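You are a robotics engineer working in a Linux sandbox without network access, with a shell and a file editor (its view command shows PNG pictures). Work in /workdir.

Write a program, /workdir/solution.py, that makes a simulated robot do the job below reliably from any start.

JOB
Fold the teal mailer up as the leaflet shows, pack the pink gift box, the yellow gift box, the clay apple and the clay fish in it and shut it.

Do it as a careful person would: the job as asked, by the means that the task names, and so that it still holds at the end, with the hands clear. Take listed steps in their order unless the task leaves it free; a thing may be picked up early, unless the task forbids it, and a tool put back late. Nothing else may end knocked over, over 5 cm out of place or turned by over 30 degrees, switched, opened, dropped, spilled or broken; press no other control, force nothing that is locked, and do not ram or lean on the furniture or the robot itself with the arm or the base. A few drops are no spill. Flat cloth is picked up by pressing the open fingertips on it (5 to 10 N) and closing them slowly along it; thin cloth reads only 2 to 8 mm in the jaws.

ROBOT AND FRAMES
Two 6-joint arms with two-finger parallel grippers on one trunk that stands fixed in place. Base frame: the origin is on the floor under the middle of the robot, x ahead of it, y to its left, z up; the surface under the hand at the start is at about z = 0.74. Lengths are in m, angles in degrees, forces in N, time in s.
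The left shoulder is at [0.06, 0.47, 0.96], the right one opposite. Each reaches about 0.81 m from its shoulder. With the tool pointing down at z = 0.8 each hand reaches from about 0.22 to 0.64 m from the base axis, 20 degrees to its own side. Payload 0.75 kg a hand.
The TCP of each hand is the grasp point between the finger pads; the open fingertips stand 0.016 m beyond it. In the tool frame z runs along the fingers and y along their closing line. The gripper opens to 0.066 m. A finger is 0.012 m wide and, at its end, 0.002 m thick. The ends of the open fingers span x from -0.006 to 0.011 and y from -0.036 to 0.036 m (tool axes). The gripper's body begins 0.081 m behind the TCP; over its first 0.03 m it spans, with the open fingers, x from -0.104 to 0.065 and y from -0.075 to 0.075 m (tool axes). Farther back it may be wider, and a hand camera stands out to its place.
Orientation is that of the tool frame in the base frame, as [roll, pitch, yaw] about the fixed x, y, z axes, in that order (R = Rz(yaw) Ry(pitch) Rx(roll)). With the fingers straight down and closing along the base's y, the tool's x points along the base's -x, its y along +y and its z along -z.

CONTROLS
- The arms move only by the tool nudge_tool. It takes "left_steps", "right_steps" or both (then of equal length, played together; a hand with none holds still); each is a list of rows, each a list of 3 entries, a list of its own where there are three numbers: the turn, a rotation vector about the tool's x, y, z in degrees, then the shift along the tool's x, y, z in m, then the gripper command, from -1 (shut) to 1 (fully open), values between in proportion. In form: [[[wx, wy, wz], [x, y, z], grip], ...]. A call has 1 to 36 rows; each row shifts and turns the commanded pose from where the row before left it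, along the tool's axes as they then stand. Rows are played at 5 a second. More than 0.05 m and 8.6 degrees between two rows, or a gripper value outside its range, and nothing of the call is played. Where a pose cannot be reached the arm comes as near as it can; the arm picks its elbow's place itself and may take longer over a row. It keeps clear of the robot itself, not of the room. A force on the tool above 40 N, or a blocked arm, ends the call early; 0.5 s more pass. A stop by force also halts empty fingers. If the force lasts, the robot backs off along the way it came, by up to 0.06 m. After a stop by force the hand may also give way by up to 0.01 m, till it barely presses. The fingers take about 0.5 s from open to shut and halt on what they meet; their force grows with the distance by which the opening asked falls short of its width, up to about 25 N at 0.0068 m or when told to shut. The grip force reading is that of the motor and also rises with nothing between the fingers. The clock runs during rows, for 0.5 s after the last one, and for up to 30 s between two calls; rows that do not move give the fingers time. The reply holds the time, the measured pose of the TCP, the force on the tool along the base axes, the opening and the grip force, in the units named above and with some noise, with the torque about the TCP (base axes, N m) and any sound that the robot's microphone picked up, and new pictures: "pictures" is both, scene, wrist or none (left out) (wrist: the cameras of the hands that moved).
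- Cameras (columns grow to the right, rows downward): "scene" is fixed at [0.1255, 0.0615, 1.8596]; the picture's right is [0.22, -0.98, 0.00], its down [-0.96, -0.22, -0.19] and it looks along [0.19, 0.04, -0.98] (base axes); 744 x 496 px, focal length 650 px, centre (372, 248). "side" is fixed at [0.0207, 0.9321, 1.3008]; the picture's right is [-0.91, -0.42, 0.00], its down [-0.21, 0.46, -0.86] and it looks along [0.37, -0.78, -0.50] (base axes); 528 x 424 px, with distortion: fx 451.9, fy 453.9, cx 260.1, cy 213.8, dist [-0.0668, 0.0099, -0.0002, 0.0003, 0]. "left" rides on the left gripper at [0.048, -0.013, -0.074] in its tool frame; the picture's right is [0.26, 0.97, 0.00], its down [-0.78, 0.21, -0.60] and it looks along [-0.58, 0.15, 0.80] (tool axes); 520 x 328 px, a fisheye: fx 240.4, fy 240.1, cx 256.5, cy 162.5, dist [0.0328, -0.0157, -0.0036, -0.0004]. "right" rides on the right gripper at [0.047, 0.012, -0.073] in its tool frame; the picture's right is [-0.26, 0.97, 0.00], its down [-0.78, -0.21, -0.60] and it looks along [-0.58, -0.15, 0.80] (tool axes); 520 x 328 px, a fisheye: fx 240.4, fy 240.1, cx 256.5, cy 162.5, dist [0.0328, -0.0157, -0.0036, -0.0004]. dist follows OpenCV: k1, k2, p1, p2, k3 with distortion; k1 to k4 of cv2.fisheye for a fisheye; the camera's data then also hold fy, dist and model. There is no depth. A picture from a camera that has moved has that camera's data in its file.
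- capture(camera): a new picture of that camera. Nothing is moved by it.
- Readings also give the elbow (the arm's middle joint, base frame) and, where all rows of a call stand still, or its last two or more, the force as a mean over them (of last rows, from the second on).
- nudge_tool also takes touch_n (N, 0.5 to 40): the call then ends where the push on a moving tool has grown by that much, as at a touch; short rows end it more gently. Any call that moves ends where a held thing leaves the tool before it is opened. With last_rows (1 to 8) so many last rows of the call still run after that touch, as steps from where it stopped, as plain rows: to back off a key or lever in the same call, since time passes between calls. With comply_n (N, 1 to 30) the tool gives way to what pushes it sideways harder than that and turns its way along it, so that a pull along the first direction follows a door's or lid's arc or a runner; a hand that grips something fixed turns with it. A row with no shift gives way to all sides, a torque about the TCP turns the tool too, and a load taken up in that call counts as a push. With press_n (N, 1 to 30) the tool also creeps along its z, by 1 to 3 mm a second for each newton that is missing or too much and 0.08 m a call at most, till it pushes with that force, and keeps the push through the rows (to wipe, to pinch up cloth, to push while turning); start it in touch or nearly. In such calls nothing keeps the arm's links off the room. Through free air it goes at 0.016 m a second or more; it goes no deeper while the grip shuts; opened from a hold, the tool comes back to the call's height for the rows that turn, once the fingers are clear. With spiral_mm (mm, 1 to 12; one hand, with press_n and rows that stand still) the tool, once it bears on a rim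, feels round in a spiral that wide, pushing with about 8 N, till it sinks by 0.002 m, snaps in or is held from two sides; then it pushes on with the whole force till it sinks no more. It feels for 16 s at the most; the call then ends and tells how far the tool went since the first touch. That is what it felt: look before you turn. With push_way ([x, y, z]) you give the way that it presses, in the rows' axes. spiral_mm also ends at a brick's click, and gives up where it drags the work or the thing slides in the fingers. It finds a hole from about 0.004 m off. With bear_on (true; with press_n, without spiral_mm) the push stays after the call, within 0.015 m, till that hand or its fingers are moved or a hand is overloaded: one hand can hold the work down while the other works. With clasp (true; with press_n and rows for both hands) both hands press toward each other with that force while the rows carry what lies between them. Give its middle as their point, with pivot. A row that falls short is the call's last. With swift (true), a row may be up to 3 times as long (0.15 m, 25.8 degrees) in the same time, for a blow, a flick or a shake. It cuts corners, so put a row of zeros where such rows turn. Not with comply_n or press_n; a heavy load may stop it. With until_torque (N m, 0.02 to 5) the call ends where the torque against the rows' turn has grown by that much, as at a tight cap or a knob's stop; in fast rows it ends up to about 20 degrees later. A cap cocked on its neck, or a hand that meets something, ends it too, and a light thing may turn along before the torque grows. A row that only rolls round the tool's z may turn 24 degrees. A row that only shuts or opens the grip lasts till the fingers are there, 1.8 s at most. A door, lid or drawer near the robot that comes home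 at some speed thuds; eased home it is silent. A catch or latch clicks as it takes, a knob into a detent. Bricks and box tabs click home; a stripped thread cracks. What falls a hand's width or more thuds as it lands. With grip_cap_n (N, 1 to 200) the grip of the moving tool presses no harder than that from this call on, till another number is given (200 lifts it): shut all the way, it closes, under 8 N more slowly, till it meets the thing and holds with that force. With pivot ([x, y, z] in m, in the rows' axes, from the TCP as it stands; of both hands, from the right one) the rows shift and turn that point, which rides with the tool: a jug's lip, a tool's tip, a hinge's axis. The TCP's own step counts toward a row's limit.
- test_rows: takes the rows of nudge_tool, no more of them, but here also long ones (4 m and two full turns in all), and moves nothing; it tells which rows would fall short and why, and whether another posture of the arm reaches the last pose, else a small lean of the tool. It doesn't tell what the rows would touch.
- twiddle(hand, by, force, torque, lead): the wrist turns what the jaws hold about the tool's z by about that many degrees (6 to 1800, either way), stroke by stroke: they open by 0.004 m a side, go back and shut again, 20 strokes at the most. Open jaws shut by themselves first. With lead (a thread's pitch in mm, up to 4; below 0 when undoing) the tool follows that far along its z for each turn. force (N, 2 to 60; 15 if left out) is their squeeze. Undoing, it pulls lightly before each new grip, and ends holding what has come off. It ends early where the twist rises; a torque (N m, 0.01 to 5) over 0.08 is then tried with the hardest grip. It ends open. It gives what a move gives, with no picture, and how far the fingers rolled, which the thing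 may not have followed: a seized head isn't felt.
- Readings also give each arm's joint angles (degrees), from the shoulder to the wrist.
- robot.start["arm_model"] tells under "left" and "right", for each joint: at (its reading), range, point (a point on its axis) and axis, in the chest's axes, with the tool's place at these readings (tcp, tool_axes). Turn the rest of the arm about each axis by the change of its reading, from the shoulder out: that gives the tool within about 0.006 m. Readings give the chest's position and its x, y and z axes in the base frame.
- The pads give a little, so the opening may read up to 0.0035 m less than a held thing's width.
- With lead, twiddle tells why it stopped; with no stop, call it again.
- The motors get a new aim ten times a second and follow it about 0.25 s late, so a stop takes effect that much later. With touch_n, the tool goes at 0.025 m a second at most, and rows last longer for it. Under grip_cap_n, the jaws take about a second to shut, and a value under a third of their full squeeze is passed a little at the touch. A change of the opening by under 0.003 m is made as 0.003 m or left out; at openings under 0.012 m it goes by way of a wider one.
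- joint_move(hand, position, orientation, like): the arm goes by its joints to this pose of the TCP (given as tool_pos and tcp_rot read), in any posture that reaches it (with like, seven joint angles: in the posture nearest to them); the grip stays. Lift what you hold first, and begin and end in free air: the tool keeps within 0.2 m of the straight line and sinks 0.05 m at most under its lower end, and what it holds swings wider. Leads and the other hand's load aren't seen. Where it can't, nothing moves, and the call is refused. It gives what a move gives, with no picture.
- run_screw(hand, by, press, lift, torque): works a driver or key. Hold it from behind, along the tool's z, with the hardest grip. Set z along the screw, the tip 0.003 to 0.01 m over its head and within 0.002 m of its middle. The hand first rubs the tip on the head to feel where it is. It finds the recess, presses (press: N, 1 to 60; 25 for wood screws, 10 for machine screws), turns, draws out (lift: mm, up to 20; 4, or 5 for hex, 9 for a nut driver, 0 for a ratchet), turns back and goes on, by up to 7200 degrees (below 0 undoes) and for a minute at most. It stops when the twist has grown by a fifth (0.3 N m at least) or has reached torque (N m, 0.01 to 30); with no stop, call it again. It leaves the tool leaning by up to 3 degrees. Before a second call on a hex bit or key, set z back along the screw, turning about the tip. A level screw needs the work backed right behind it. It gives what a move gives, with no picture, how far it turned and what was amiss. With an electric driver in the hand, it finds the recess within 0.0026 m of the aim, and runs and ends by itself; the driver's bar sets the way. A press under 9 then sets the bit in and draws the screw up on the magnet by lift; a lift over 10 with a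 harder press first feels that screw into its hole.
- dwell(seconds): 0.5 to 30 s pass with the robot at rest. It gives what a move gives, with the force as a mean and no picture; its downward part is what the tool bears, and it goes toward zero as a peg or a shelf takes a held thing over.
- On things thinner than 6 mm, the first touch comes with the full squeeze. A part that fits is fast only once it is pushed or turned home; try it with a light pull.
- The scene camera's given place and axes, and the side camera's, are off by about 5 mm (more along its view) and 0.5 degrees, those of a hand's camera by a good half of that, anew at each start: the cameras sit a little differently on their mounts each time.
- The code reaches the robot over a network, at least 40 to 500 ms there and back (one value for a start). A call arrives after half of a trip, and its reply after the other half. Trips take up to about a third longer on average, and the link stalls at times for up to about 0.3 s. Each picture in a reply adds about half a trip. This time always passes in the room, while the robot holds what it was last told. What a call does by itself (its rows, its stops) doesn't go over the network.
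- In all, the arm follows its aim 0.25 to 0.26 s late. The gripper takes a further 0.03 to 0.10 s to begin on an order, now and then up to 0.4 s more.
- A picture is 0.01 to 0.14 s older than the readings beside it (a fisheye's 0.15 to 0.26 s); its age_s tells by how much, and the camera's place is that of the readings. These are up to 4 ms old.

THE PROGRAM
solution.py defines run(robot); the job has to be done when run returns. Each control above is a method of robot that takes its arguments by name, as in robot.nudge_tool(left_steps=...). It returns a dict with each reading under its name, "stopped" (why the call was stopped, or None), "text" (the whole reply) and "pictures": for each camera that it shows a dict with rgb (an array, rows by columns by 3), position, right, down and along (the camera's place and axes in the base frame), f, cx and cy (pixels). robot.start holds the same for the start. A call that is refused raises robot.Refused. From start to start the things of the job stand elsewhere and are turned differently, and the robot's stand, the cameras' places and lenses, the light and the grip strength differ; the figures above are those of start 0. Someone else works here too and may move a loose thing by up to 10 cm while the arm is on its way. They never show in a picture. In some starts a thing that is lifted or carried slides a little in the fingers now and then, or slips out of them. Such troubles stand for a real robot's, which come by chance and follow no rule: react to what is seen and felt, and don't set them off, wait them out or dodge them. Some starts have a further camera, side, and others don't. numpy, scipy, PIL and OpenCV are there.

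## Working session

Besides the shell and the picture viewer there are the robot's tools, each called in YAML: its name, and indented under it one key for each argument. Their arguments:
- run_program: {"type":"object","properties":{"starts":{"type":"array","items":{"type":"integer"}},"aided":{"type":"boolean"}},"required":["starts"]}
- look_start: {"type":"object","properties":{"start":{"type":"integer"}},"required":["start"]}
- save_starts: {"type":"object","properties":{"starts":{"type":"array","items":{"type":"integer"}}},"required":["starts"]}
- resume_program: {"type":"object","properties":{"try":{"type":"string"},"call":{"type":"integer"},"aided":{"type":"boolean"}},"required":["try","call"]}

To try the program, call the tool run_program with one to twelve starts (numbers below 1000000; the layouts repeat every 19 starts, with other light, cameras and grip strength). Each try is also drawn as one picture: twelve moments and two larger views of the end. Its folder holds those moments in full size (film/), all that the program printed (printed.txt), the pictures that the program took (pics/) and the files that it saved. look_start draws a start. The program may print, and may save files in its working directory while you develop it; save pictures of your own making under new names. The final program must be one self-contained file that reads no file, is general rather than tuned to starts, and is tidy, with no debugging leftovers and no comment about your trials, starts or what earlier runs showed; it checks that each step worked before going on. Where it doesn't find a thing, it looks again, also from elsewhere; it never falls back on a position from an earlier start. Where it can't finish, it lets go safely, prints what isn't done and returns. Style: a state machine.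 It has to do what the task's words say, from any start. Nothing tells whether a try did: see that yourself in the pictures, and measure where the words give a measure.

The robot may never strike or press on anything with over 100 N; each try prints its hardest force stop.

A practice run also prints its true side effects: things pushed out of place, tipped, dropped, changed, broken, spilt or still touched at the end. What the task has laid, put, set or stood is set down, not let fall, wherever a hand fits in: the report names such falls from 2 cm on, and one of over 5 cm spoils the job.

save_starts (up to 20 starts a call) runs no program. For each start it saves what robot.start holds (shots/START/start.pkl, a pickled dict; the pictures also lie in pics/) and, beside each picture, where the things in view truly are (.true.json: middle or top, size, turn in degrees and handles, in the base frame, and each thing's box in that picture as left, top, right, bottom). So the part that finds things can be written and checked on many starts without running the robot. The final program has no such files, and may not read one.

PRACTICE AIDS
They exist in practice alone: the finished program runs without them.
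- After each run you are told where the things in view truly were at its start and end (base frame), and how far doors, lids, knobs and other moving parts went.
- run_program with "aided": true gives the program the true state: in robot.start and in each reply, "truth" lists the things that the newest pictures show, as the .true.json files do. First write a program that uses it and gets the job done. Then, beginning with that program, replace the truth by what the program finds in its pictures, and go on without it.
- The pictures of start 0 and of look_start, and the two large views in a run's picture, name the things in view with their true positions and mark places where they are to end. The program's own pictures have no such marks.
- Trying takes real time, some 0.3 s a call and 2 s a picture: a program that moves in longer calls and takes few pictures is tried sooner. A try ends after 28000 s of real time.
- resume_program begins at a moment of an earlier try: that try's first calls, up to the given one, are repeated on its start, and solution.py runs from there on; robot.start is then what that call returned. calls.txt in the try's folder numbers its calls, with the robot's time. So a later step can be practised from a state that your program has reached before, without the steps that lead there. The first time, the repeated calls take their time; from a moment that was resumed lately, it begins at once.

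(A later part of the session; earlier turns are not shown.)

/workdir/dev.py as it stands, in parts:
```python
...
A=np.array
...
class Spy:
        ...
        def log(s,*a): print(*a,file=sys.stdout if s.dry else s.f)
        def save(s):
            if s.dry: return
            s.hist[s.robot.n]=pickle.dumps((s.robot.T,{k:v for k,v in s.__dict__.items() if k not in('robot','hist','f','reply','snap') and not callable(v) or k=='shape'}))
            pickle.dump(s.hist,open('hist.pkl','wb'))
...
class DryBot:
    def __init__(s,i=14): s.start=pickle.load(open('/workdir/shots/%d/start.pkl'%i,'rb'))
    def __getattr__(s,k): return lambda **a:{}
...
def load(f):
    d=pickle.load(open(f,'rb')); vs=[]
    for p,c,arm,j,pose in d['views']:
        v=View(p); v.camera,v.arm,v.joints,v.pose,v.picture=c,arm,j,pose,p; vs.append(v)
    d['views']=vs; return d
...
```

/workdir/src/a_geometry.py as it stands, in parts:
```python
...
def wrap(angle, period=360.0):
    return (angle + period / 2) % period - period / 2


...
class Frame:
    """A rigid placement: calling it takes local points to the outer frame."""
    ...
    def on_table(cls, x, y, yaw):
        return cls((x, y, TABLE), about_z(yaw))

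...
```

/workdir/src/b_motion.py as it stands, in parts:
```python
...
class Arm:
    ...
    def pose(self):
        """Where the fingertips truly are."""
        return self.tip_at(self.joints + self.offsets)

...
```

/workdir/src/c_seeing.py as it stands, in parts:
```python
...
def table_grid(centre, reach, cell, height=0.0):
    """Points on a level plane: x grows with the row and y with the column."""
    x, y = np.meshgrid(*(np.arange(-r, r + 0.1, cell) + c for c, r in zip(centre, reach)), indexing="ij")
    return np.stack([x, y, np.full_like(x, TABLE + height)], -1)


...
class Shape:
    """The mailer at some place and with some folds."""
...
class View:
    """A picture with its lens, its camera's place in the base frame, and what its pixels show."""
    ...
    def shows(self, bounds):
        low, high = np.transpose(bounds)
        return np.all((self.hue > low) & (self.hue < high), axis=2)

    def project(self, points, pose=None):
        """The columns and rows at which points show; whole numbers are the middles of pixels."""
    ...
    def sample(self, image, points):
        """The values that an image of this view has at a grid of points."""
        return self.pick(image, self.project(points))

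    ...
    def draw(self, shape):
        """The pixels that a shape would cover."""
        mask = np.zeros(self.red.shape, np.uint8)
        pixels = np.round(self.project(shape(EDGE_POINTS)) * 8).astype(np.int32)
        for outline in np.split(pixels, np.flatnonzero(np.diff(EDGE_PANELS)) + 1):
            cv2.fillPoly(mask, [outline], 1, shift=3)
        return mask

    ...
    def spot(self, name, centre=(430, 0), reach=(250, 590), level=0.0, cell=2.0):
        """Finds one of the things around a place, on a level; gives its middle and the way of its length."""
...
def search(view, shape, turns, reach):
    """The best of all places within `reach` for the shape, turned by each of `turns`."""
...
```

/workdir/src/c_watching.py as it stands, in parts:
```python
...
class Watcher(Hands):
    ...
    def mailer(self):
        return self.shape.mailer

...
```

```bash
cd /workdir && for s in 22 24 27 28; do echo "# $s"; grep -aE -B7 "^PRINT" runs/086_start$s/log.txt | grep -av "=====" | sed -E 's/; the commanded.*//' | cut -c1-130; grep -aE -A16 "^PRINT" runs/086_start$s/log.txt | grep -a FOUND | cut -c1-100; done
```

```text
# 22
      TRUE M[394, -2, 741] y-90 t0 lfe=90 li=96 lo=90 lt=84 lw=-1 rfe=90 ri=90 ro=90 rt=89 rw=7 t=1122
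401 hover:90 R[393,-410,125] e[0,1,0] F[2,1,-1] w65  
402 hover:91 R[393,-411,70] e[-1,1,0] F[0,-1,-2] w65  
404 pick:106 R[393,-411,13] e[-1,1,-1] F[-1,1,-3] w65  
405 pick:109 R[392,-411,3] e[-2,1,-1] F[-4,0,-1] w65  
406 pick:110 R[394,-411,4] e[0,1,0] F[0,0,0] w0  
PRINT pack was interrupted: the yellow gift box is not in the fingers
417 FOUND yellow gift box ([434.0, -370.0], 90) ([436.0, -372.0, 749.0], 0) uv [371.0, 42.0]
# 24
28 FOUND clay fish ([345.0, 355.0], 148) ([346.0, 360.0, 750.0], -124)
29 hover:90 L[343,356,124] e[-2,2,-1] F[0,1,-2] w66  
30 hover:91 L[344,356,69] e[-1,1,-1] F[1,0,0] w66  
32 pick:106 L[345,357,12] e[-1,1,-2] F[-1,-1,-4] w66  
33 pick:109 L[346,357,4] e[0,2,0] F[0,0,-3] w66  
34 pick:110 L[346,356,4] e[0,1,0] F[1,0,-2] w0  
PRINT park was interrupted: the clay fish is not in the fingers
45 FOUND clay fish ([345.0, 414.0], 158) ([347.0, 419.0, 750.0], -114)
# 27
58 FOUND clay apple ([318.0, 411.0], 106) ([321.0, 411.0, 749.0], -65)
59 hover:90 R[631,-200,124] e[2,-2,-1] F[-1,0,0] w64  
60 hover:91 R[631,-199,72] e[1,0,2] F[7,4,0] w64  
62 pick:106 R[630,-199,15] e[1,-2,1] F[11,6,-1] w64  
63 pick:109 R[632,-199,8] e[3,-1,4] F[-13,-8,2] w64  
64 pick:110 R[632,-198,5] e[3,0,1] F[4,2,0] w0  
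PRINT park was interrupted: the yellow gift box is not in the fingers
75 FOUND yellow gift box ([626.0, -286.0], 180) ([626.0, -287.0, 749.0], 87)
# 28
44 hover:90 L[527,203,124] e[0,0,-1] F[-1,1,2] w65  
45 hover:91 L[524,204,68] e[-2,1,-2] F[4,-1,0] w65  
47 pick:106 L[526,209,10] e[-1,2,-4] F[-3,1,-2] w65  
48 pick:109 L[526,209,1] e[-2,3,-3] F[4,-3,-1] w65  
49 pick:110 L[527,209,3] e[-1,2,-1] F[-3,3,0] w27  
50 pick:113 L[526,209,38] e[0,0,0] F[5,-3,0] w11 ['stopped in row 7 (left hand): the held thing left the tool
PRINT park was interrupted: stopped in row 7 (left hand): the held thing left the tool
--
64 hover:90 L[545,209,122] e[-2,0,-3] F[-2,2,1] w64  
65 hover:91 L[549,210,68] e[2,1,-2] F[5,-3,1] w64  
67 pick:106 L[548,212,13] e[0,0,-1] F[5,-3,-1] w64  
68 pick:109 L[548,213,3] e[0,0,-1] F[-4,3,-1] w64  
69 pick:110 L[548,212,3] e[0,0,-1] F[-4,2,0] w28  
70 pick:113 L[547,214,38] e[-1,2,-4] F[1,1,-1] w28  
71 park:149 L[479,388,41] e[0,0,0] F[-3,0,0] w0 ['stopped in row 10 (left hand): the held thing left the tool
PRINT park was interrupted: stopped in row 10 (left hand): the held thing left the tool
63 FOUND clay fish ([547.0, 209.0], 135) ([552.0, 203.0, 750.0], -137)
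84 FOUND clay fish ([520.0, 324.0], 129) ([525.0, 318.0, 750.0], -144)
```

```bash
cd /workdir && awk '/===== \(.fold_ears., 1/{c++} c==1' runs/086_start27/log.txt | cut -c1-150; grep -a -B1 -A1 "LOOK raise_back" runs/086_start27/log.txt | cut -c1-150;  grep -a -A1 "mis0.1" runs/086_start2[156]/log.txt | cut -c1-190
```

```text
220 ===== ('fold_ears', 1) t=568
221 hold_wall:102 R[240,-24,130] e[0,-4,0] F[0,-2,-1] w0 L[-240,-19,132] e[0,1,2] F[1,0,-1] w61  
222 hold_wall:103 L[-49,-68,99] e[-3,-3,-1] F[-5,-3,-1] w61  
223 hold_wall:104 R[184,120,61] e[1,0,1] F[1,-3,0] w0 L[-48,-64,32] e[-2,-5,-1] F[-1,0,0] w61  
224 hold_wall:105 L[-48,-62,8] e[-2,-3,-1] F[0,0,-2] w12  
225 hold_wall:106 L[-49,-61,8] e[-3,-2,-1] F[3,1,0] w2  
226 hold_wall:107 L[-49,-61,8] e[-3,-2,-1] F[1,1,17] w2  
227 fold_ears:227 R[124,86,7] e[-1,-1,-7] F[-3,12,-6] w0  
228 fold_ears:228 R[61,35,14] e[5,3,0] F[1,0,-2] w0  
230 fold_ears:230 R[162,5,30] e[0,-1,0] F[0,2,-2] w0  
231 fold_ears:227 R[132,-86,11] e[8,1,-3] F[0,1,-1] w0  
232 fold_ears:228 R[67,-17,18] e[12,16,4] F[3,8,3] w0  
234 fold_ears:230 R[166,-8,29] e[4,-2,-1] F[2,-1,-2] w0  
235 leave_wall:116 R[241,-19,130] e[1,1,0] F[0,0,1] w0 L[-48,-63,8] e[-2,-4,-1] F[-5,-2,0] w2  
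236 leave_wall:119 L[-49,-62,8] e[-3,-3,-2] F[1,0,-2] w2  
237 release_wa:110 L[-50,-61,30] e[-4,-2,-3] F[-2,-1,-2] w40  
238 release_wa:112 L[-237,-21,130] e[3,-1,0] F[2,4,0] w40  
239 fold_ears:232 R[233,85,151] e[-2,0,1] F[1,-8,0] w64 L[-235,84,150] e[0,-1,0] F[-1,-3,-1] w64  
242 fold_ears:232 R[240,-27,180] e[0,3,0] F[-1,5,-1] w64 L[-239,-29,180] e[1,1,0] F[0,4,0] w64  
245 LOOK fold_ears:232 386 0 -90.3 K=76 F=84 lfe=-2 L=10 rbe=78 rfe=27 rw=9 mis0.00 
      TRUE M[387, -1, 741] y-90 t0 lbe=-1 lfe=-1 rbe=73 rfe=28 rw=9 t=655
217 raise_back:213 R[242,-28,180] e[2,2,0] F[0,4,0] w64 L[-239,-29,183] e[1,1,3] F[1,2,-1] w65  
220 LOOK raise_back:213 403 8 -83.0 K=83 F=80 lfe=-2 L=11 rfe=-2 rw=10 mis0.00 
      TRUE M[403, 7, 742] y-83 t0 lbe=-1 lfe=-1 rbe=-1 rfe=-1 rw=10 t=568
runs/086_start21/log.txt:520 LOOK fold_flaps:161 398 3 -89.9 K=88 F=92 lbe=90 lfe=90 li=90 lo=90 lt=90 L=-6 rbe=90 rfe=90 ri=90 ro=90 rt=90 rw=105 T=61 mis0.15 
runs/086_start21/log.txt-      TRUE M[396, 4, 741] y-90 t0 lbe=90 lfe=90 li=92 lo=90 lt=88 lw=-1 rbe=90 rfe=90 ri=87 ro=90 rt=94 rw=103 t=1270
--
runs/086_start25/log.txt:511 LOOK fold_flaps:161 392 4 -90.4 K=88 F=91 lbe=90 lfe=90 li=90 lo=90 lt=90 L=-6 rbe=90 rfe=90 ri=90 ro=90 rt=90 rw=106 T=61 mis0.11 
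runs/086_start25/log.txt-      TRUE M[391, 5, 741] y-90 t0 lbe=90 lfe=90 li=92 lo=90 lt=88 lw=-1 rbe=90 rfe=90 ri=89 ro=90 rt=90 rw=103 t=1265
--
runs/086_start26/log.txt:177 LOOK raise_fron:199 400 1 -87.2 K=24 F=86 L=11 rfe=-2 rw=8 mis0.10 
runs/086_start26/log.txt-      TRUE M[399, 0, 742] y-87 t0 lfe=-1 rfe=-1 rw=9 t=387
```

```bash
cd /workdir && python3 - <<'EOF'
import pickle,collections,numpy as np,glob,json
C=collections.defaultdict(list)
for i in range(19):
    s=pickle.load(open(f'shots/{i}/start.pkl','rb'))
    for c,p in s['pictures'].items(): C[c,p.get('model'),p['rgb'].shape].append([p['f'],*p.get('dist',[0])[:2]])
for k,v in C.items(): print(k,len(v),np.min(v,0).round(3),np.max(v,0).round(3))
C=collections.Counter()
for f in glob.glob('runs/08[56]*/pics/00[0-9]*scene.json')+glob.glob('runs/08[56]*/pics/02*scene.json'):
    p=json.load(open(f)); C[p.get('model'),round(p['f'])]+=1
print(C)
EOF
```

```text
('scene', None, (496, 744, 3)) 19 [424.6   0. ] [681.4   0. ]
('right', 'fisheye', (328, 520, 3)) 19 [ 2.404e+02  3.300e-02 -1.600e-02] [ 2.404e+02  3.300e-02 -1.600e-02]
('left', 'fisheye', (328, 520, 3)) 19 [ 2.404e+02  3.300e-02 -1.600e-02] [ 2.404e+02  3.300e-02 -1.600e-02]
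('side', 'radial', (424, 528, 3)) 19 [ 4.15e+02 -6.70e-02  1.00e-02] [ 5.344e+02 -6.700e-02  1.000e-02]
Counter({(None, 681): 12, (None, 638): 2, (None, 428): 2, (None, 589): 2, (None, 582): 2, (None, 609): 2, (None, 554): 2})
```

save_starts:
  starts: [200,201,202,203,204,205,206,207,208,209,210,211,212,213,214,215,216,217,218,219]

```text
shots/200: start.pkl, pics/000_scene.true.json, pics/000_right.true.json, pics/000_left.true.json, pics/000_side.true.json
shots/201: start.pkl, pics/000_scene.true.json, pics/000_right.true.json, pics/000_left.true.json, pics/000_side.true.json
shots/202: start.pkl, pics/000_scene.true.json, pics/000_right.true.json, pics/000_left.true.json, pics/000_side.true.json
shots/203: start.pkl, pics/000_scene.true.json, pics/000_right.true.json, pics/000_left.true.json, pics/000_side.true.json
shots/204: start.pkl, pics/000_scene.true.json, pics/000_right.true.json, pics/000_left.true.json, pics/000_side.true.json
shots/205: start.pkl, pics/000_scene.true.json, pics/000_right.true.json, pics/000_left.true.json, pics/000_side.true.json
shots/206: start.pkl, pics/000_scene.true.json, pics/000_right.true.json, pics/000_left.true.json, pics/000_side.true.json
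shots/207: start.pkl, pics/000_scene.true.json, pics/000_right.true.json, pics/000_left.true.json, pics/000_side.true.json
shots/208: start.pkl, pics/000_scene.true.json, pics/000_right.true.json, pics/000_left.true.json, pics/000_side.true.json
shots/209: start.pkl, pics/000_scene.true.json, pics/000_right.true.json, pics/000_left.true.json, pics/000_side.true.json
shots/210: start.pkl, pics/000_scene.true.json, pics/000_right.true.json, pics/000_left.true.json, pics/000_side.true.json
shots/211: start.pkl, pics/000_scene.true.json, pics/000_right.true.json, pics/000_left.true.json, pics/000_side.true.json
shots/212: start.pkl, pics/000_scene.true.json, pics/000_right.true.json, pics/000_left.true.json, pics/000_side.true.json
shots/213: start.pkl, pics/000_scene.true.json, pics/000_right.true.json, pics/000_left.true.json, pics/000_side.true.json
shots/214: start.pkl, pics/000_scene.true.json, pics/000_right.true.json, pics/000_left.true.json, pics/000_side.true.json
shots/215: start.pkl, pics/000_scene.true.json, pics/000_right.true.json, pics/000_left.true.json, pics/000_side.true.json
shots/216: start.pkl, pics/000_scene.true.json, pics/000_right.true.json, pics/000_left.true.json, pics/000_side.true.json
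shots/217: start.pkl, pics/000_scene.true.json, pics/000_right.true.json, pics/000_left.true.json, pics/000_side.true.json
shots/218: start.pkl, pics/000_scene.true.json, pics/000_right.true.json, pics/000_left.true.json, pics/000_side.true.json
shots/219: start.pkl, pics/000_scene.true.json, pics/000_right.true.json, pics/000_left.true.json, pics/000_side.true.json
```

```bash
cd /workdir; ls shots | wc -l; ls shots/200/pics; python3 -c "
import json; j=json.load(open('shots/200/pics/000_scene.true.json')); print(str(j)[:600])"
```

```text
39
000_left.json
000_left.png
000_left.true.json
000_right.json
000_right.png
000_right.true.json
000_scene.json
000_scene.png
000_scene.true.json
000_side.json
000_side.png
000_side.true.json
{'time_s': 0.0, 'things': [{'name': 'teal mailer', 'centre': [0.314, -0.118, 0.741], 'size': [0.186, 0.118, 0.003], 'yaw': -111.0, 'tilt': 0, 'foot_top_z': [0.74, 0.743], 'box': [359, 271, 439, 366]}, {'name': 'pink gift box', 'centre': [0.31, -0.484, 0.749], 'size': [0.042, 0.052, 0.019], 'yaw': -121.0, 'tilt': 0, 'foot_top_z': [0.74, 0.759], 'box': [514, 432, 535, 459]}, {'name': 'teal mailer inside', 'top': [0.318, -0.119, 0.743], 'size': [0.142, 0.091], 'yaw': -111.0}, {'name': 'yellow gift box', 'centre': [0.462, -0.36, 0.749], 'size': [0.042, 0.052, 0.019], 'yaw': -48.0, 'tilt': 0, 'foot
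```

```bash
cd /workdir && cat > t29.py <<'EOF'
"""picture code on saved starts: mailer search and things in scene and hand views"""
from dev import *
N=Counter()
for i in range(int(sys.argv[1]),int(sys.argv[2])):
    s=pickle.load(open('/workdir/shots/%d/start.pkl'%i,'rb')); o=[]
    for c in('scene','right','left'):
        T={t['name']:t for t in json.load(open('/workdir/shots/%d/pics/000_%s.true.json'%(i,c)))['things']}; v=View(s['pictures'][c])
        if c=='scene' and 'teal mailer' in T:
            m=T['teal mailer']; sh=search(v,Shape(Frame.on_table(360,0,-90),{}),range(-180,180,6),250); N['mailer']+=1
            d=np.linalg.norm(sh.mailer.origin[:2]-A(m['centre'][:2])*1e3); a=wrap(sh.mailer.yaw-m['yaw'])
            if d>25 or abs(a)>6: o.append('mailer d%.0f a%.0f'%(d,a))
        for n in THINGS:
            at=v.spot(n,*(((480,0),(280,590)) if c=='scene' else ((450,v.pose.origin[1]),(250,240)))); t=T.get(n)
            if t is None:
                if at: o.append('%s:%s unlisted %s'%(c,n,at.place[:2].round()))
                continue
            b=t['box']; N[c]+=1
            if at is None: o.append('%s:%s none'%(c,n)) if c=='scene' or (abs(t['centre'][1]*1e3-v.pose.origin[1])<210 and 230<t['centre'][0]*1e3 and b[0]>60 and b[2]<460 and b[1]>2 and b[3]<200) else 0
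            elif np.linalg.norm(at.place[:2]-A(t['centre'][:2])*1e3)>(25 if c=='scene' else 60): o.append('%s:%s off %s'%(c,n,(at.place[:2]-A(t['centre'][:2])*1e3).round()))
    if o: print(i,i%19,'; '.join(o).replace(' gift box','').replace('clay ',''))
print(N)
EOF
python3 t29.py 200 220
```

```text
Traceback (most recent call last):
  File "/workdir/t29.py", line 17, in <module>
    b=t['box']; N[c]+=1
      ~^^^^^^^
KeyError: 'box'
```

```bash
cd /workdir && sed -i "s/b=t\['box'\]; N/b=t.get('box',[0,0,999,999]); N/" t29.py && python3 t29.py 200 220
```

```text
200 10 scene:yellow none; scene:fish none; scene:apple none
201 11 scene:yellow none; scene:apple none
203 13 scene:apple none
205 15 scene:fish none
206 16 scene:yellow none
207 17 scene:pink none
209 0 scene:pink none; scene:yellow none; scene:fish none; right:yellow none
210 1 scene:pink none
211 2 scene:pink none; scene:yellow none
212 3 scene:fish none
213 4 scene:fish none
214 5 scene:yellow none
215 6 scene:pink none
216 7 scene:yellow none
217 8 scene:pink none; scene:apple none
219 10 scene:apple none
Counter({'scene': 80, 'right': 80, 'left': 80, 'mailer': 20})
```

```bash
cd /workdir && cat > t30.py <<'EOF'
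"""crops of the things that the scene picture misses in saved starts"""
from dev import *
from PIL import ImageDraw
tiles=[]
for i in range(int(sys.argv[1]),int(sys.argv[2])):
    s=pickle.load(open('/workdir/shots/%d/start.pkl'%i,'rb')); p=s['pictures']['scene']; v=View(p)
    T={t['name']:t for t in json.load(open('/workdir/shots/%d/pics/000_scene.true.json'%i))['things']}
    for n in THINGS:
        if n in T and v.spot(n,(480,0),(280,590)) is None:
            c=v.project(A(T[n]['centre'])*1e3).round().astype(int); box=(c[0]-25,c[1]-25,c[0]+25,c[1]+25)
            m=(v.shows(THINGS[n].hue)&~v.black); 
            im=Image.new('RGB',(200,100)); im.paste(Image.fromarray(p['rgb']).crop(box).resize((100,100)),(0,0)); im.paste(Image.fromarray((m*255).astype(np.uint8)).crop(box).resize((100,100)),(100,0))
            ImageDraw.Draw(im).text((102,2),'%d %s'%(i,n.replace('clay ','')[:6]),fill='red'); tiles.append(im)
W=Image.new('RGB',(1200,100*((len(tiles)+5)//6)))
for k,t in enumerate(tiles): W.paste(t,(k%6*200,k//6*100))
W.save('/workdir/view/miss.png')
EOF
python3 t30.py 200 220
```

```text
(no output)
```

View /workdir/view/miss.png

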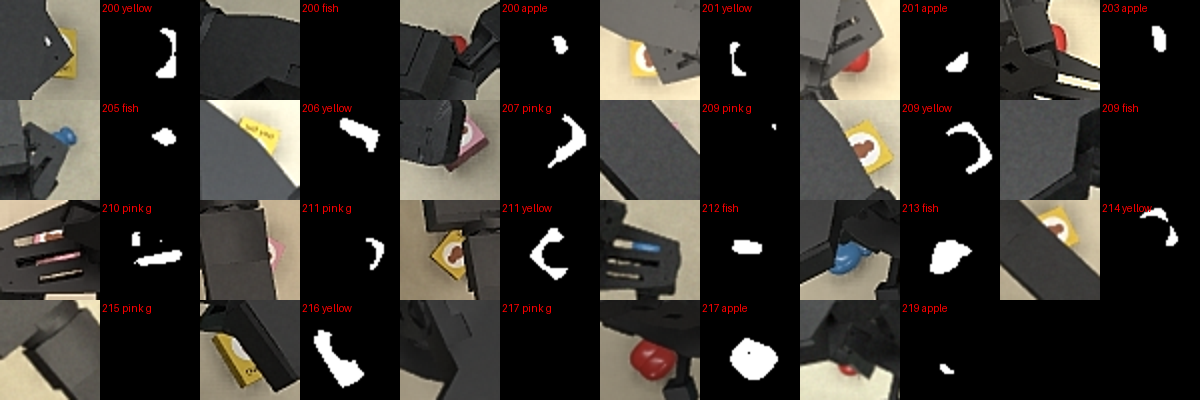

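save_starts:
  starts: [220,221,222,223,224,225,226,227,228,229,230,231,232,233,234,235,236,237,238,239]

```text
shots/220: start.pkl, pics/000_scene.true.json, pics/000_right.true.json, pics/000_left.true.json, pics/000_side.true.json
shots/221: start.pkl, pics/000_scene.true.json, pics/000_right.true.json, pics/000_left.true.json, pics/000_side.true.json
shots/222: start.pkl, pics/000_scene.true.json, pics/000_right.true.json, pics/000_left.true.json, pics/000_side.true.json
shots/223: start.pkl, pics/000_scene.true.json, pics/000_right.true.json, pics/000_left.true.json, pics/000_side.true.json
shots/224: start.pkl, pics/000_scene.true.json, pics/000_right.true.json, pics/000_left.true.json, pics/000_side.true.json
shots/225: start.pkl, pics/000_scene.true.json, pics/000_right.true.json, pics/000_left.true.json, pics/000_side.true.json
shots/226: start.pkl, pics/000_scene.true.json, pics/000_right.true.json, pics/000_left.true.json, pics/000_side.true.json
shots/227: start.pkl, pics/000_scene.true.json, pics/000_right.true.json, pics/000_left.true.json, pics/000_side.true.json
shots/228: start.pkl, pics/000_scene.true.json, pics/000_right.true.json, pics/000_left.true.json, pics/000_side.true.json
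shots/229: start.pkl, pics/000_scene.true.json, pics/000_right.true.json, pics/000_left.true.json, pics/000_side.true.json
shots/230: start.pkl, pics/000_scene.true.json, pics/000_right.true.json, pics/000_left.true.json, pics/000_side.true.json
shots/231: start.pkl, pics/000_scene.true.json, pics/000_right.true.json, pics/000_left.true.json, pics/000_side.true.json
shots/232: start.pkl, pics/000_scene.true.json, pics/000_right.true.json, pics/000_left.true.json, pics/000_side.true.json
shots/233: start.pkl, pics/000_scene.true.json, pics/000_right.true.json, pics/000_left.true.json, pics/000_side.true.json
shots/234: start.pkl, pics/000_scene.true.json, pics/000_right.true.json, pics/000_left.true.json, pics/000_side.true.json
shots/235: start.pkl, pics/000_scene.true.json, pics/000_right.true.json, pics/000_left.true.json, pics/000_side.true.json
shots/236: start.pkl, pics/000_scene.true.json, pics/000_right.true.json, pics/000_left.true.json, pics/000_side.true.json
shots/237: start.pkl, pics/000_scene.true.json, pics/000_right.true.json, pics/000_left.true.json, pics/000_side.true.json
shots/238: start.pkl, pics/000_scene.true.json, pics/000_right.true.json, pics/000_left.true.json, pics/000_side.true.json
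shots/239: start.pkl, pics/000_scene.true.json, pics/000_right.true.json, pics/000_left.true.json, pics/000_side.true.json
```

save_starts:
  starts: [240,241,242,243,244,245,246,247,248,249,250,251,252,253,254,255,256,257,258,259]

```text
shots/240: start.pkl, pics/000_scene.true.json, pics/000_right.true.json, pics/000_left.true.json, pics/000_side.true.json
shots/241: start.pkl, pics/000_scene.true.json, pics/000_right.true.json, pics/000_left.true.json, pics/000_side.true.json
shots/242: start.pkl, pics/000_scene.true.json, pics/000_right.true.json, pics/000_left.true.json, pics/000_side.true.json
shots/243: start.pkl, pics/000_scene.true.json, pics/000_right.true.json, pics/000_left.true.json, pics/000_side.true.json
shots/244: start.pkl, pics/000_scene.true.json, pics/000_right.true.json, pics/000_left.true.json, pics/000_side.true.json
shots/245: start.pkl, pics/000_scene.true.json, pics/000_right.true.json, pics/000_left.true.json, pics/000_side.true.json
shots/246: start.pkl, pics/000_scene.true.json, pics/000_right.true.json, pics/000_left.true.json, pics/000_side.true.json
shots/247: start.pkl, pics/000_scene.true.json, pics/000_right.true.json, pics/000_left.true.json, pics/000_side.true.json
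shots/248: start.pkl, pics/000_scene.true.json, pics/000_right.true.json, pics/000_left.true.json, pics/000_side.true.json
shots/249: start.pkl, pics/000_scene.true.json, pics/000_right.true.json, pics/000_left.true.json, pics/000_side.true.json
shots/250: start.pkl, pics/000_scene.true.json, pics/000_right.true.json, pics/000_left.true.json, pics/000_side.true.json
shots/251: start.pkl, pics/000_scene.true.json, pics/000_right.true.json, pics/000_left.true.json, pics/000_side.true.json
shots/252: start.pkl, pics/000_scene.true.json, pics/000_right.true.json, pics/000_left.true.json, pics/000_side.true.json
shots/253: start.pkl, pics/000_scene.true.json, pics/000_right.true.json, pics/000_left.true.json, pics/000_side.true.json
shots/254: start.pkl, pics/000_scene.true.json, pics/000_right.true.json, pics/000_left.true.json, pics/000_side.true.json
shots/255: start.pkl, pics/000_scene.true.json, pics/000_right.true.json, pics/000_left.true.json, pics/000_side.true.json
shots/256: start.pkl, pics/000_scene.true.json, pics/000_right.true.json, pics/000_left.true.json, pics/000_side.true.json
shots/257: start.pkl, pics/000_scene.true.json, pics/000_right.true.json, pics/000_left.true.json, pics/000_side.true.json
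shots/258: start.pkl, pics/000_scene.true.json, pics/000_right.true.json, pics/000_left.true.json, pics/000_side.true.json
shots/259: start.pkl, pics/000_scene.true.json, pics/000_right.true.json, pics/000_left.true.json, pics/000_side.true.json
```

save_starts:
  starts: [260,261,262,263,264,265,266,267,268,269,270,271,272,273,274,275,276,277,278,279]

```text
shots/260: start.pkl, pics/000_scene.true.json, pics/000_right.true.json, pics/000_left.true.json, pics/000_side.true.json
shots/261: start.pkl, pics/000_scene.true.json, pics/000_right.true.json, pics/000_left.true.json, pics/000_side.true.json
shots/262: start.pkl, pics/000_scene.true.json, pics/000_right.true.json, pics/000_left.true.json, pics/000_side.true.json
shots/263: start.pkl, pics/000_scene.true.json, pics/000_right.true.json, pics/000_left.true.json, pics/000_side.true.json
shots/264: start.pkl, pics/000_scene.true.json, pics/000_right.true.json, pics/000_left.true.json, pics/000_side.true.json
shots/265: start.pkl, pics/000_scene.true.json, pics/000_right.true.json, pics/000_left.true.json, pics/000_side.true.json
shots/266: start.pkl, pics/000_scene.true.json, pics/000_right.true.json, pics/000_left.true.json, pics/000_side.true.json
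shots/267: start.pkl, pics/000_scene.true.json, pics/000_right.true.json, pics/000_left.true.json, pics/000_side.true.json
shots/268: start.pkl, pics/000_scene.true.json, pics/000_right.true.json, pics/000_left.true.json, pics/000_side.true.json
shots/269: start.pkl, pics/000_scene.true.json, pics/000_right.true.json, pics/000_left.true.json, pics/000_side.true.json
shots/270: start.pkl, pics/000_scene.true.json, pics/000_right.true.json, pics/000_left.true.json, pics/000_side.true.json
shots/271: start.pkl, pics/000_scene.true.json, pics/000_right.true.json, pics/000_left.true.json, pics/000_side.true.json
shots/272: start.pkl, pics/000_scene.true.json, pics/000_right.true.json, pics/000_left.true.json, pics/000_side.true.json
shots/273: start.pkl, pics/000_scene.true.json, pics/000_right.true.json, pics/000_left.true.json, pics/000_side.true.json
shots/274: start.pkl, pics/000_scene.true.json, pics/000_right.true.json, pics/000_left.true.json, pics/000_side.true.json
shots/275: start.pkl, pics/000_scene.true.json, pics/000_right.true.json, pics/000_left.true.json, pics/000_side.true.json
shots/276: start.pkl, pics/000_scene.true.json, pics/000_right.true.json, pics/000_left.true.json, pics/000_side.true.json
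shots/277: start.pkl, pics/000_scene.true.json, pics/000_right.true.json, pics/000_left.true.json, pics/000_side.true.json
shots/278: start.pkl, pics/000_scene.true.json, pics/000_right.true.json, pics/000_left.true.json, pics/000_side.true.json
shots/279: start.pkl, pics/000_scene.true.json, pics/000_right.true.json, pics/000_left.true.json, pics/000_side.true.json
```

```bash
cd /workdir; cat > t31.py <<'EOF'
"""lighting extremes among saved starts: table colour, clipping, grain; and how well the teal mask fills the blank"""
from dev import *
R=[]
for i in list(range(19))+list(range(200,280)):
    s=pickle.load(open('/workdir/shots/%d/start.pkl'%i,'rb'))
    m=[t for t in json.load(open('/workdir/shots/%d/pics/000_scene.true.json'%i))['things'] if t['name']=='teal mailer'][0]
    sh=Shape(Frame.on_table(m['centre'][0]*1e3,m['centre'][1]*1e3,m['yaw']),{})
    for c in('scene','right','left'):
        p=s['pictures'][c]; v=View(p); rgb=p['rgb'].astype(float)
        g=v.sample(v.table,table_grid((420,0),(150,480),6))>.5; col=v.sample(rgb,table_grid((420,0),(150,480),6))[g]
        if len(col)<50: print('no table',i,c); continue
        t=np.median(col,0); grain=np.abs(rgb-cv2.GaussianBlur(rgb,(0,0),1.5))[v.table].mean()
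        inner=cv2.erode(v.draw(sh),np.ones((9,9)))>0; hue=np.median(v.hue[inner&v.teal],0) if (inner&v.teal).sum()>200 else (np.nan,np.nan)
        R.append((i,c,t[0],np.log(t[1]/t[0]),np.log(t[2]/t[1]),(col.max(1)>252).mean(),grain,*hue))
for k,n in enumerate(('red','g/r','b/g','clip','grain','teal g/r','teal b/g'),2):
    S=sorted((r for r in R if r[k]==r[k]),key=lambda r:r[k]); f=lambda L:' '.join('%d%s:%.2f'%(r[0],r[1][0],r[k]) for r in L)
    print(n,'| low',f(S[:4]),'| med %.2f'%S[len(S)//2][k],'| high',f(S[-5:]))
EOF
python3 t31.py; python3 t29.py 220 280 | grep -E "mailer|off|unlisted|right:|left:"
```

```text
red | low 273r:155.74 273s:156.75 11l:162.16 216s:162.57 | med 199.98 | high 262s:253.74 247l:254.22 201s:254.47 2l:254.53 242l:254.87
g/r | low 263r:-0.19 247r:-0.17 249l:-0.13 233l:-0.12 | med -0.06 | high 8s:0.01 248r:0.01 254l:0.02 13r:0.03 264r:0.05
b/g | low 263r:-0.25 227l:-0.24 273s:-0.24 243l:-0.24 | med -0.15 | high 278l:-0.08 278s:-0.07 278r:-0.07 222l:-0.06 2l:-0.00
clip | low 0r:0.00 0l:0.00 1s:0.00 1r:0.00 | med 0.00 | high 267s:0.67 201s:0.70 262s:0.71 242l:0.87 2l:0.93
grain | low 263r:1.54 7r:1.70 1r:1.72 271r:1.73 | med 3.45 | high 4s:6.00 275s:6.18 265s:6.21 7s:6.78 220s:7.05
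teal g/r | low 262s:0.59 2l:0.59 242l:0.60 247l:0.61 | med 0.67 | high 248r:0.70 11l:0.70 200s:0.70 216s:0.70 273r:0.70
teal b/g | low 2l:-0.15 242l:-0.11 215s:-0.06 262s:-0.06 | med -0.04 | high 222l:-0.03 278r:-0.03 240l:-0.03 221l:-0.03 222r:-0.02
220 11 scene:pink none; scene:yellow off [25.  2.]
228 0 right:yellow none
241 13 scene:fish none; right:yellow none
252 5 scene:pink none; left:fish off [57. 24.]; left:apple off [55. 36.]
255 8 scene:pink off [ 15. -24.]; scene:yellow off [-421.  265.]
269 3 scene:yellow none; right:yellow none
Counter({'scene': 240, 'right': 240, 'left': 240, 'mailer': 60})
```

```bash
cd /workdir && cat > /tmp/v.py <<'EOF'
import sys; sys.path.insert(0,'/workdir')
from dev import *
W=Image.new('RGB',(1264,496+164))
s=pickle.load(open('/workdir/shots/255/start.pkl','rb')); p=s['pictures']['scene']; v=View(p); at=v.spot('yellow gift box',(480,0),(280,590)); print(at)
im=p['rgb'].copy(); cv2.circle(im,tuple(int(x) for x in v.project(at.place)),18,(255,0,0),1); W.paste(Image.fromarray(im),(0,0))
W.paste(Image.fromarray((v.shows(THINGS['yellow gift box'].hue)*255).astype(np.uint8)).resize((520,347)),(744,0))
for k,(i,c) in enumerate(((228,'right'),(241,'right'),(269,'right'),(209,'right'))):
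    W.paste(Image.fromarray(pickle.load(open('/workdir/shots/%d/start.pkl'%i,'rb'))['pictures'][c]['rgb']).resize((260,164)),(k*260,496))
W.save('/workdir/view/a.png')
EOF
python3 /tmp/v.py
```

```text
Sighting(place=array([208.80001831,  64.59999847, 740.        ]), heading=63.43495178222656)
```

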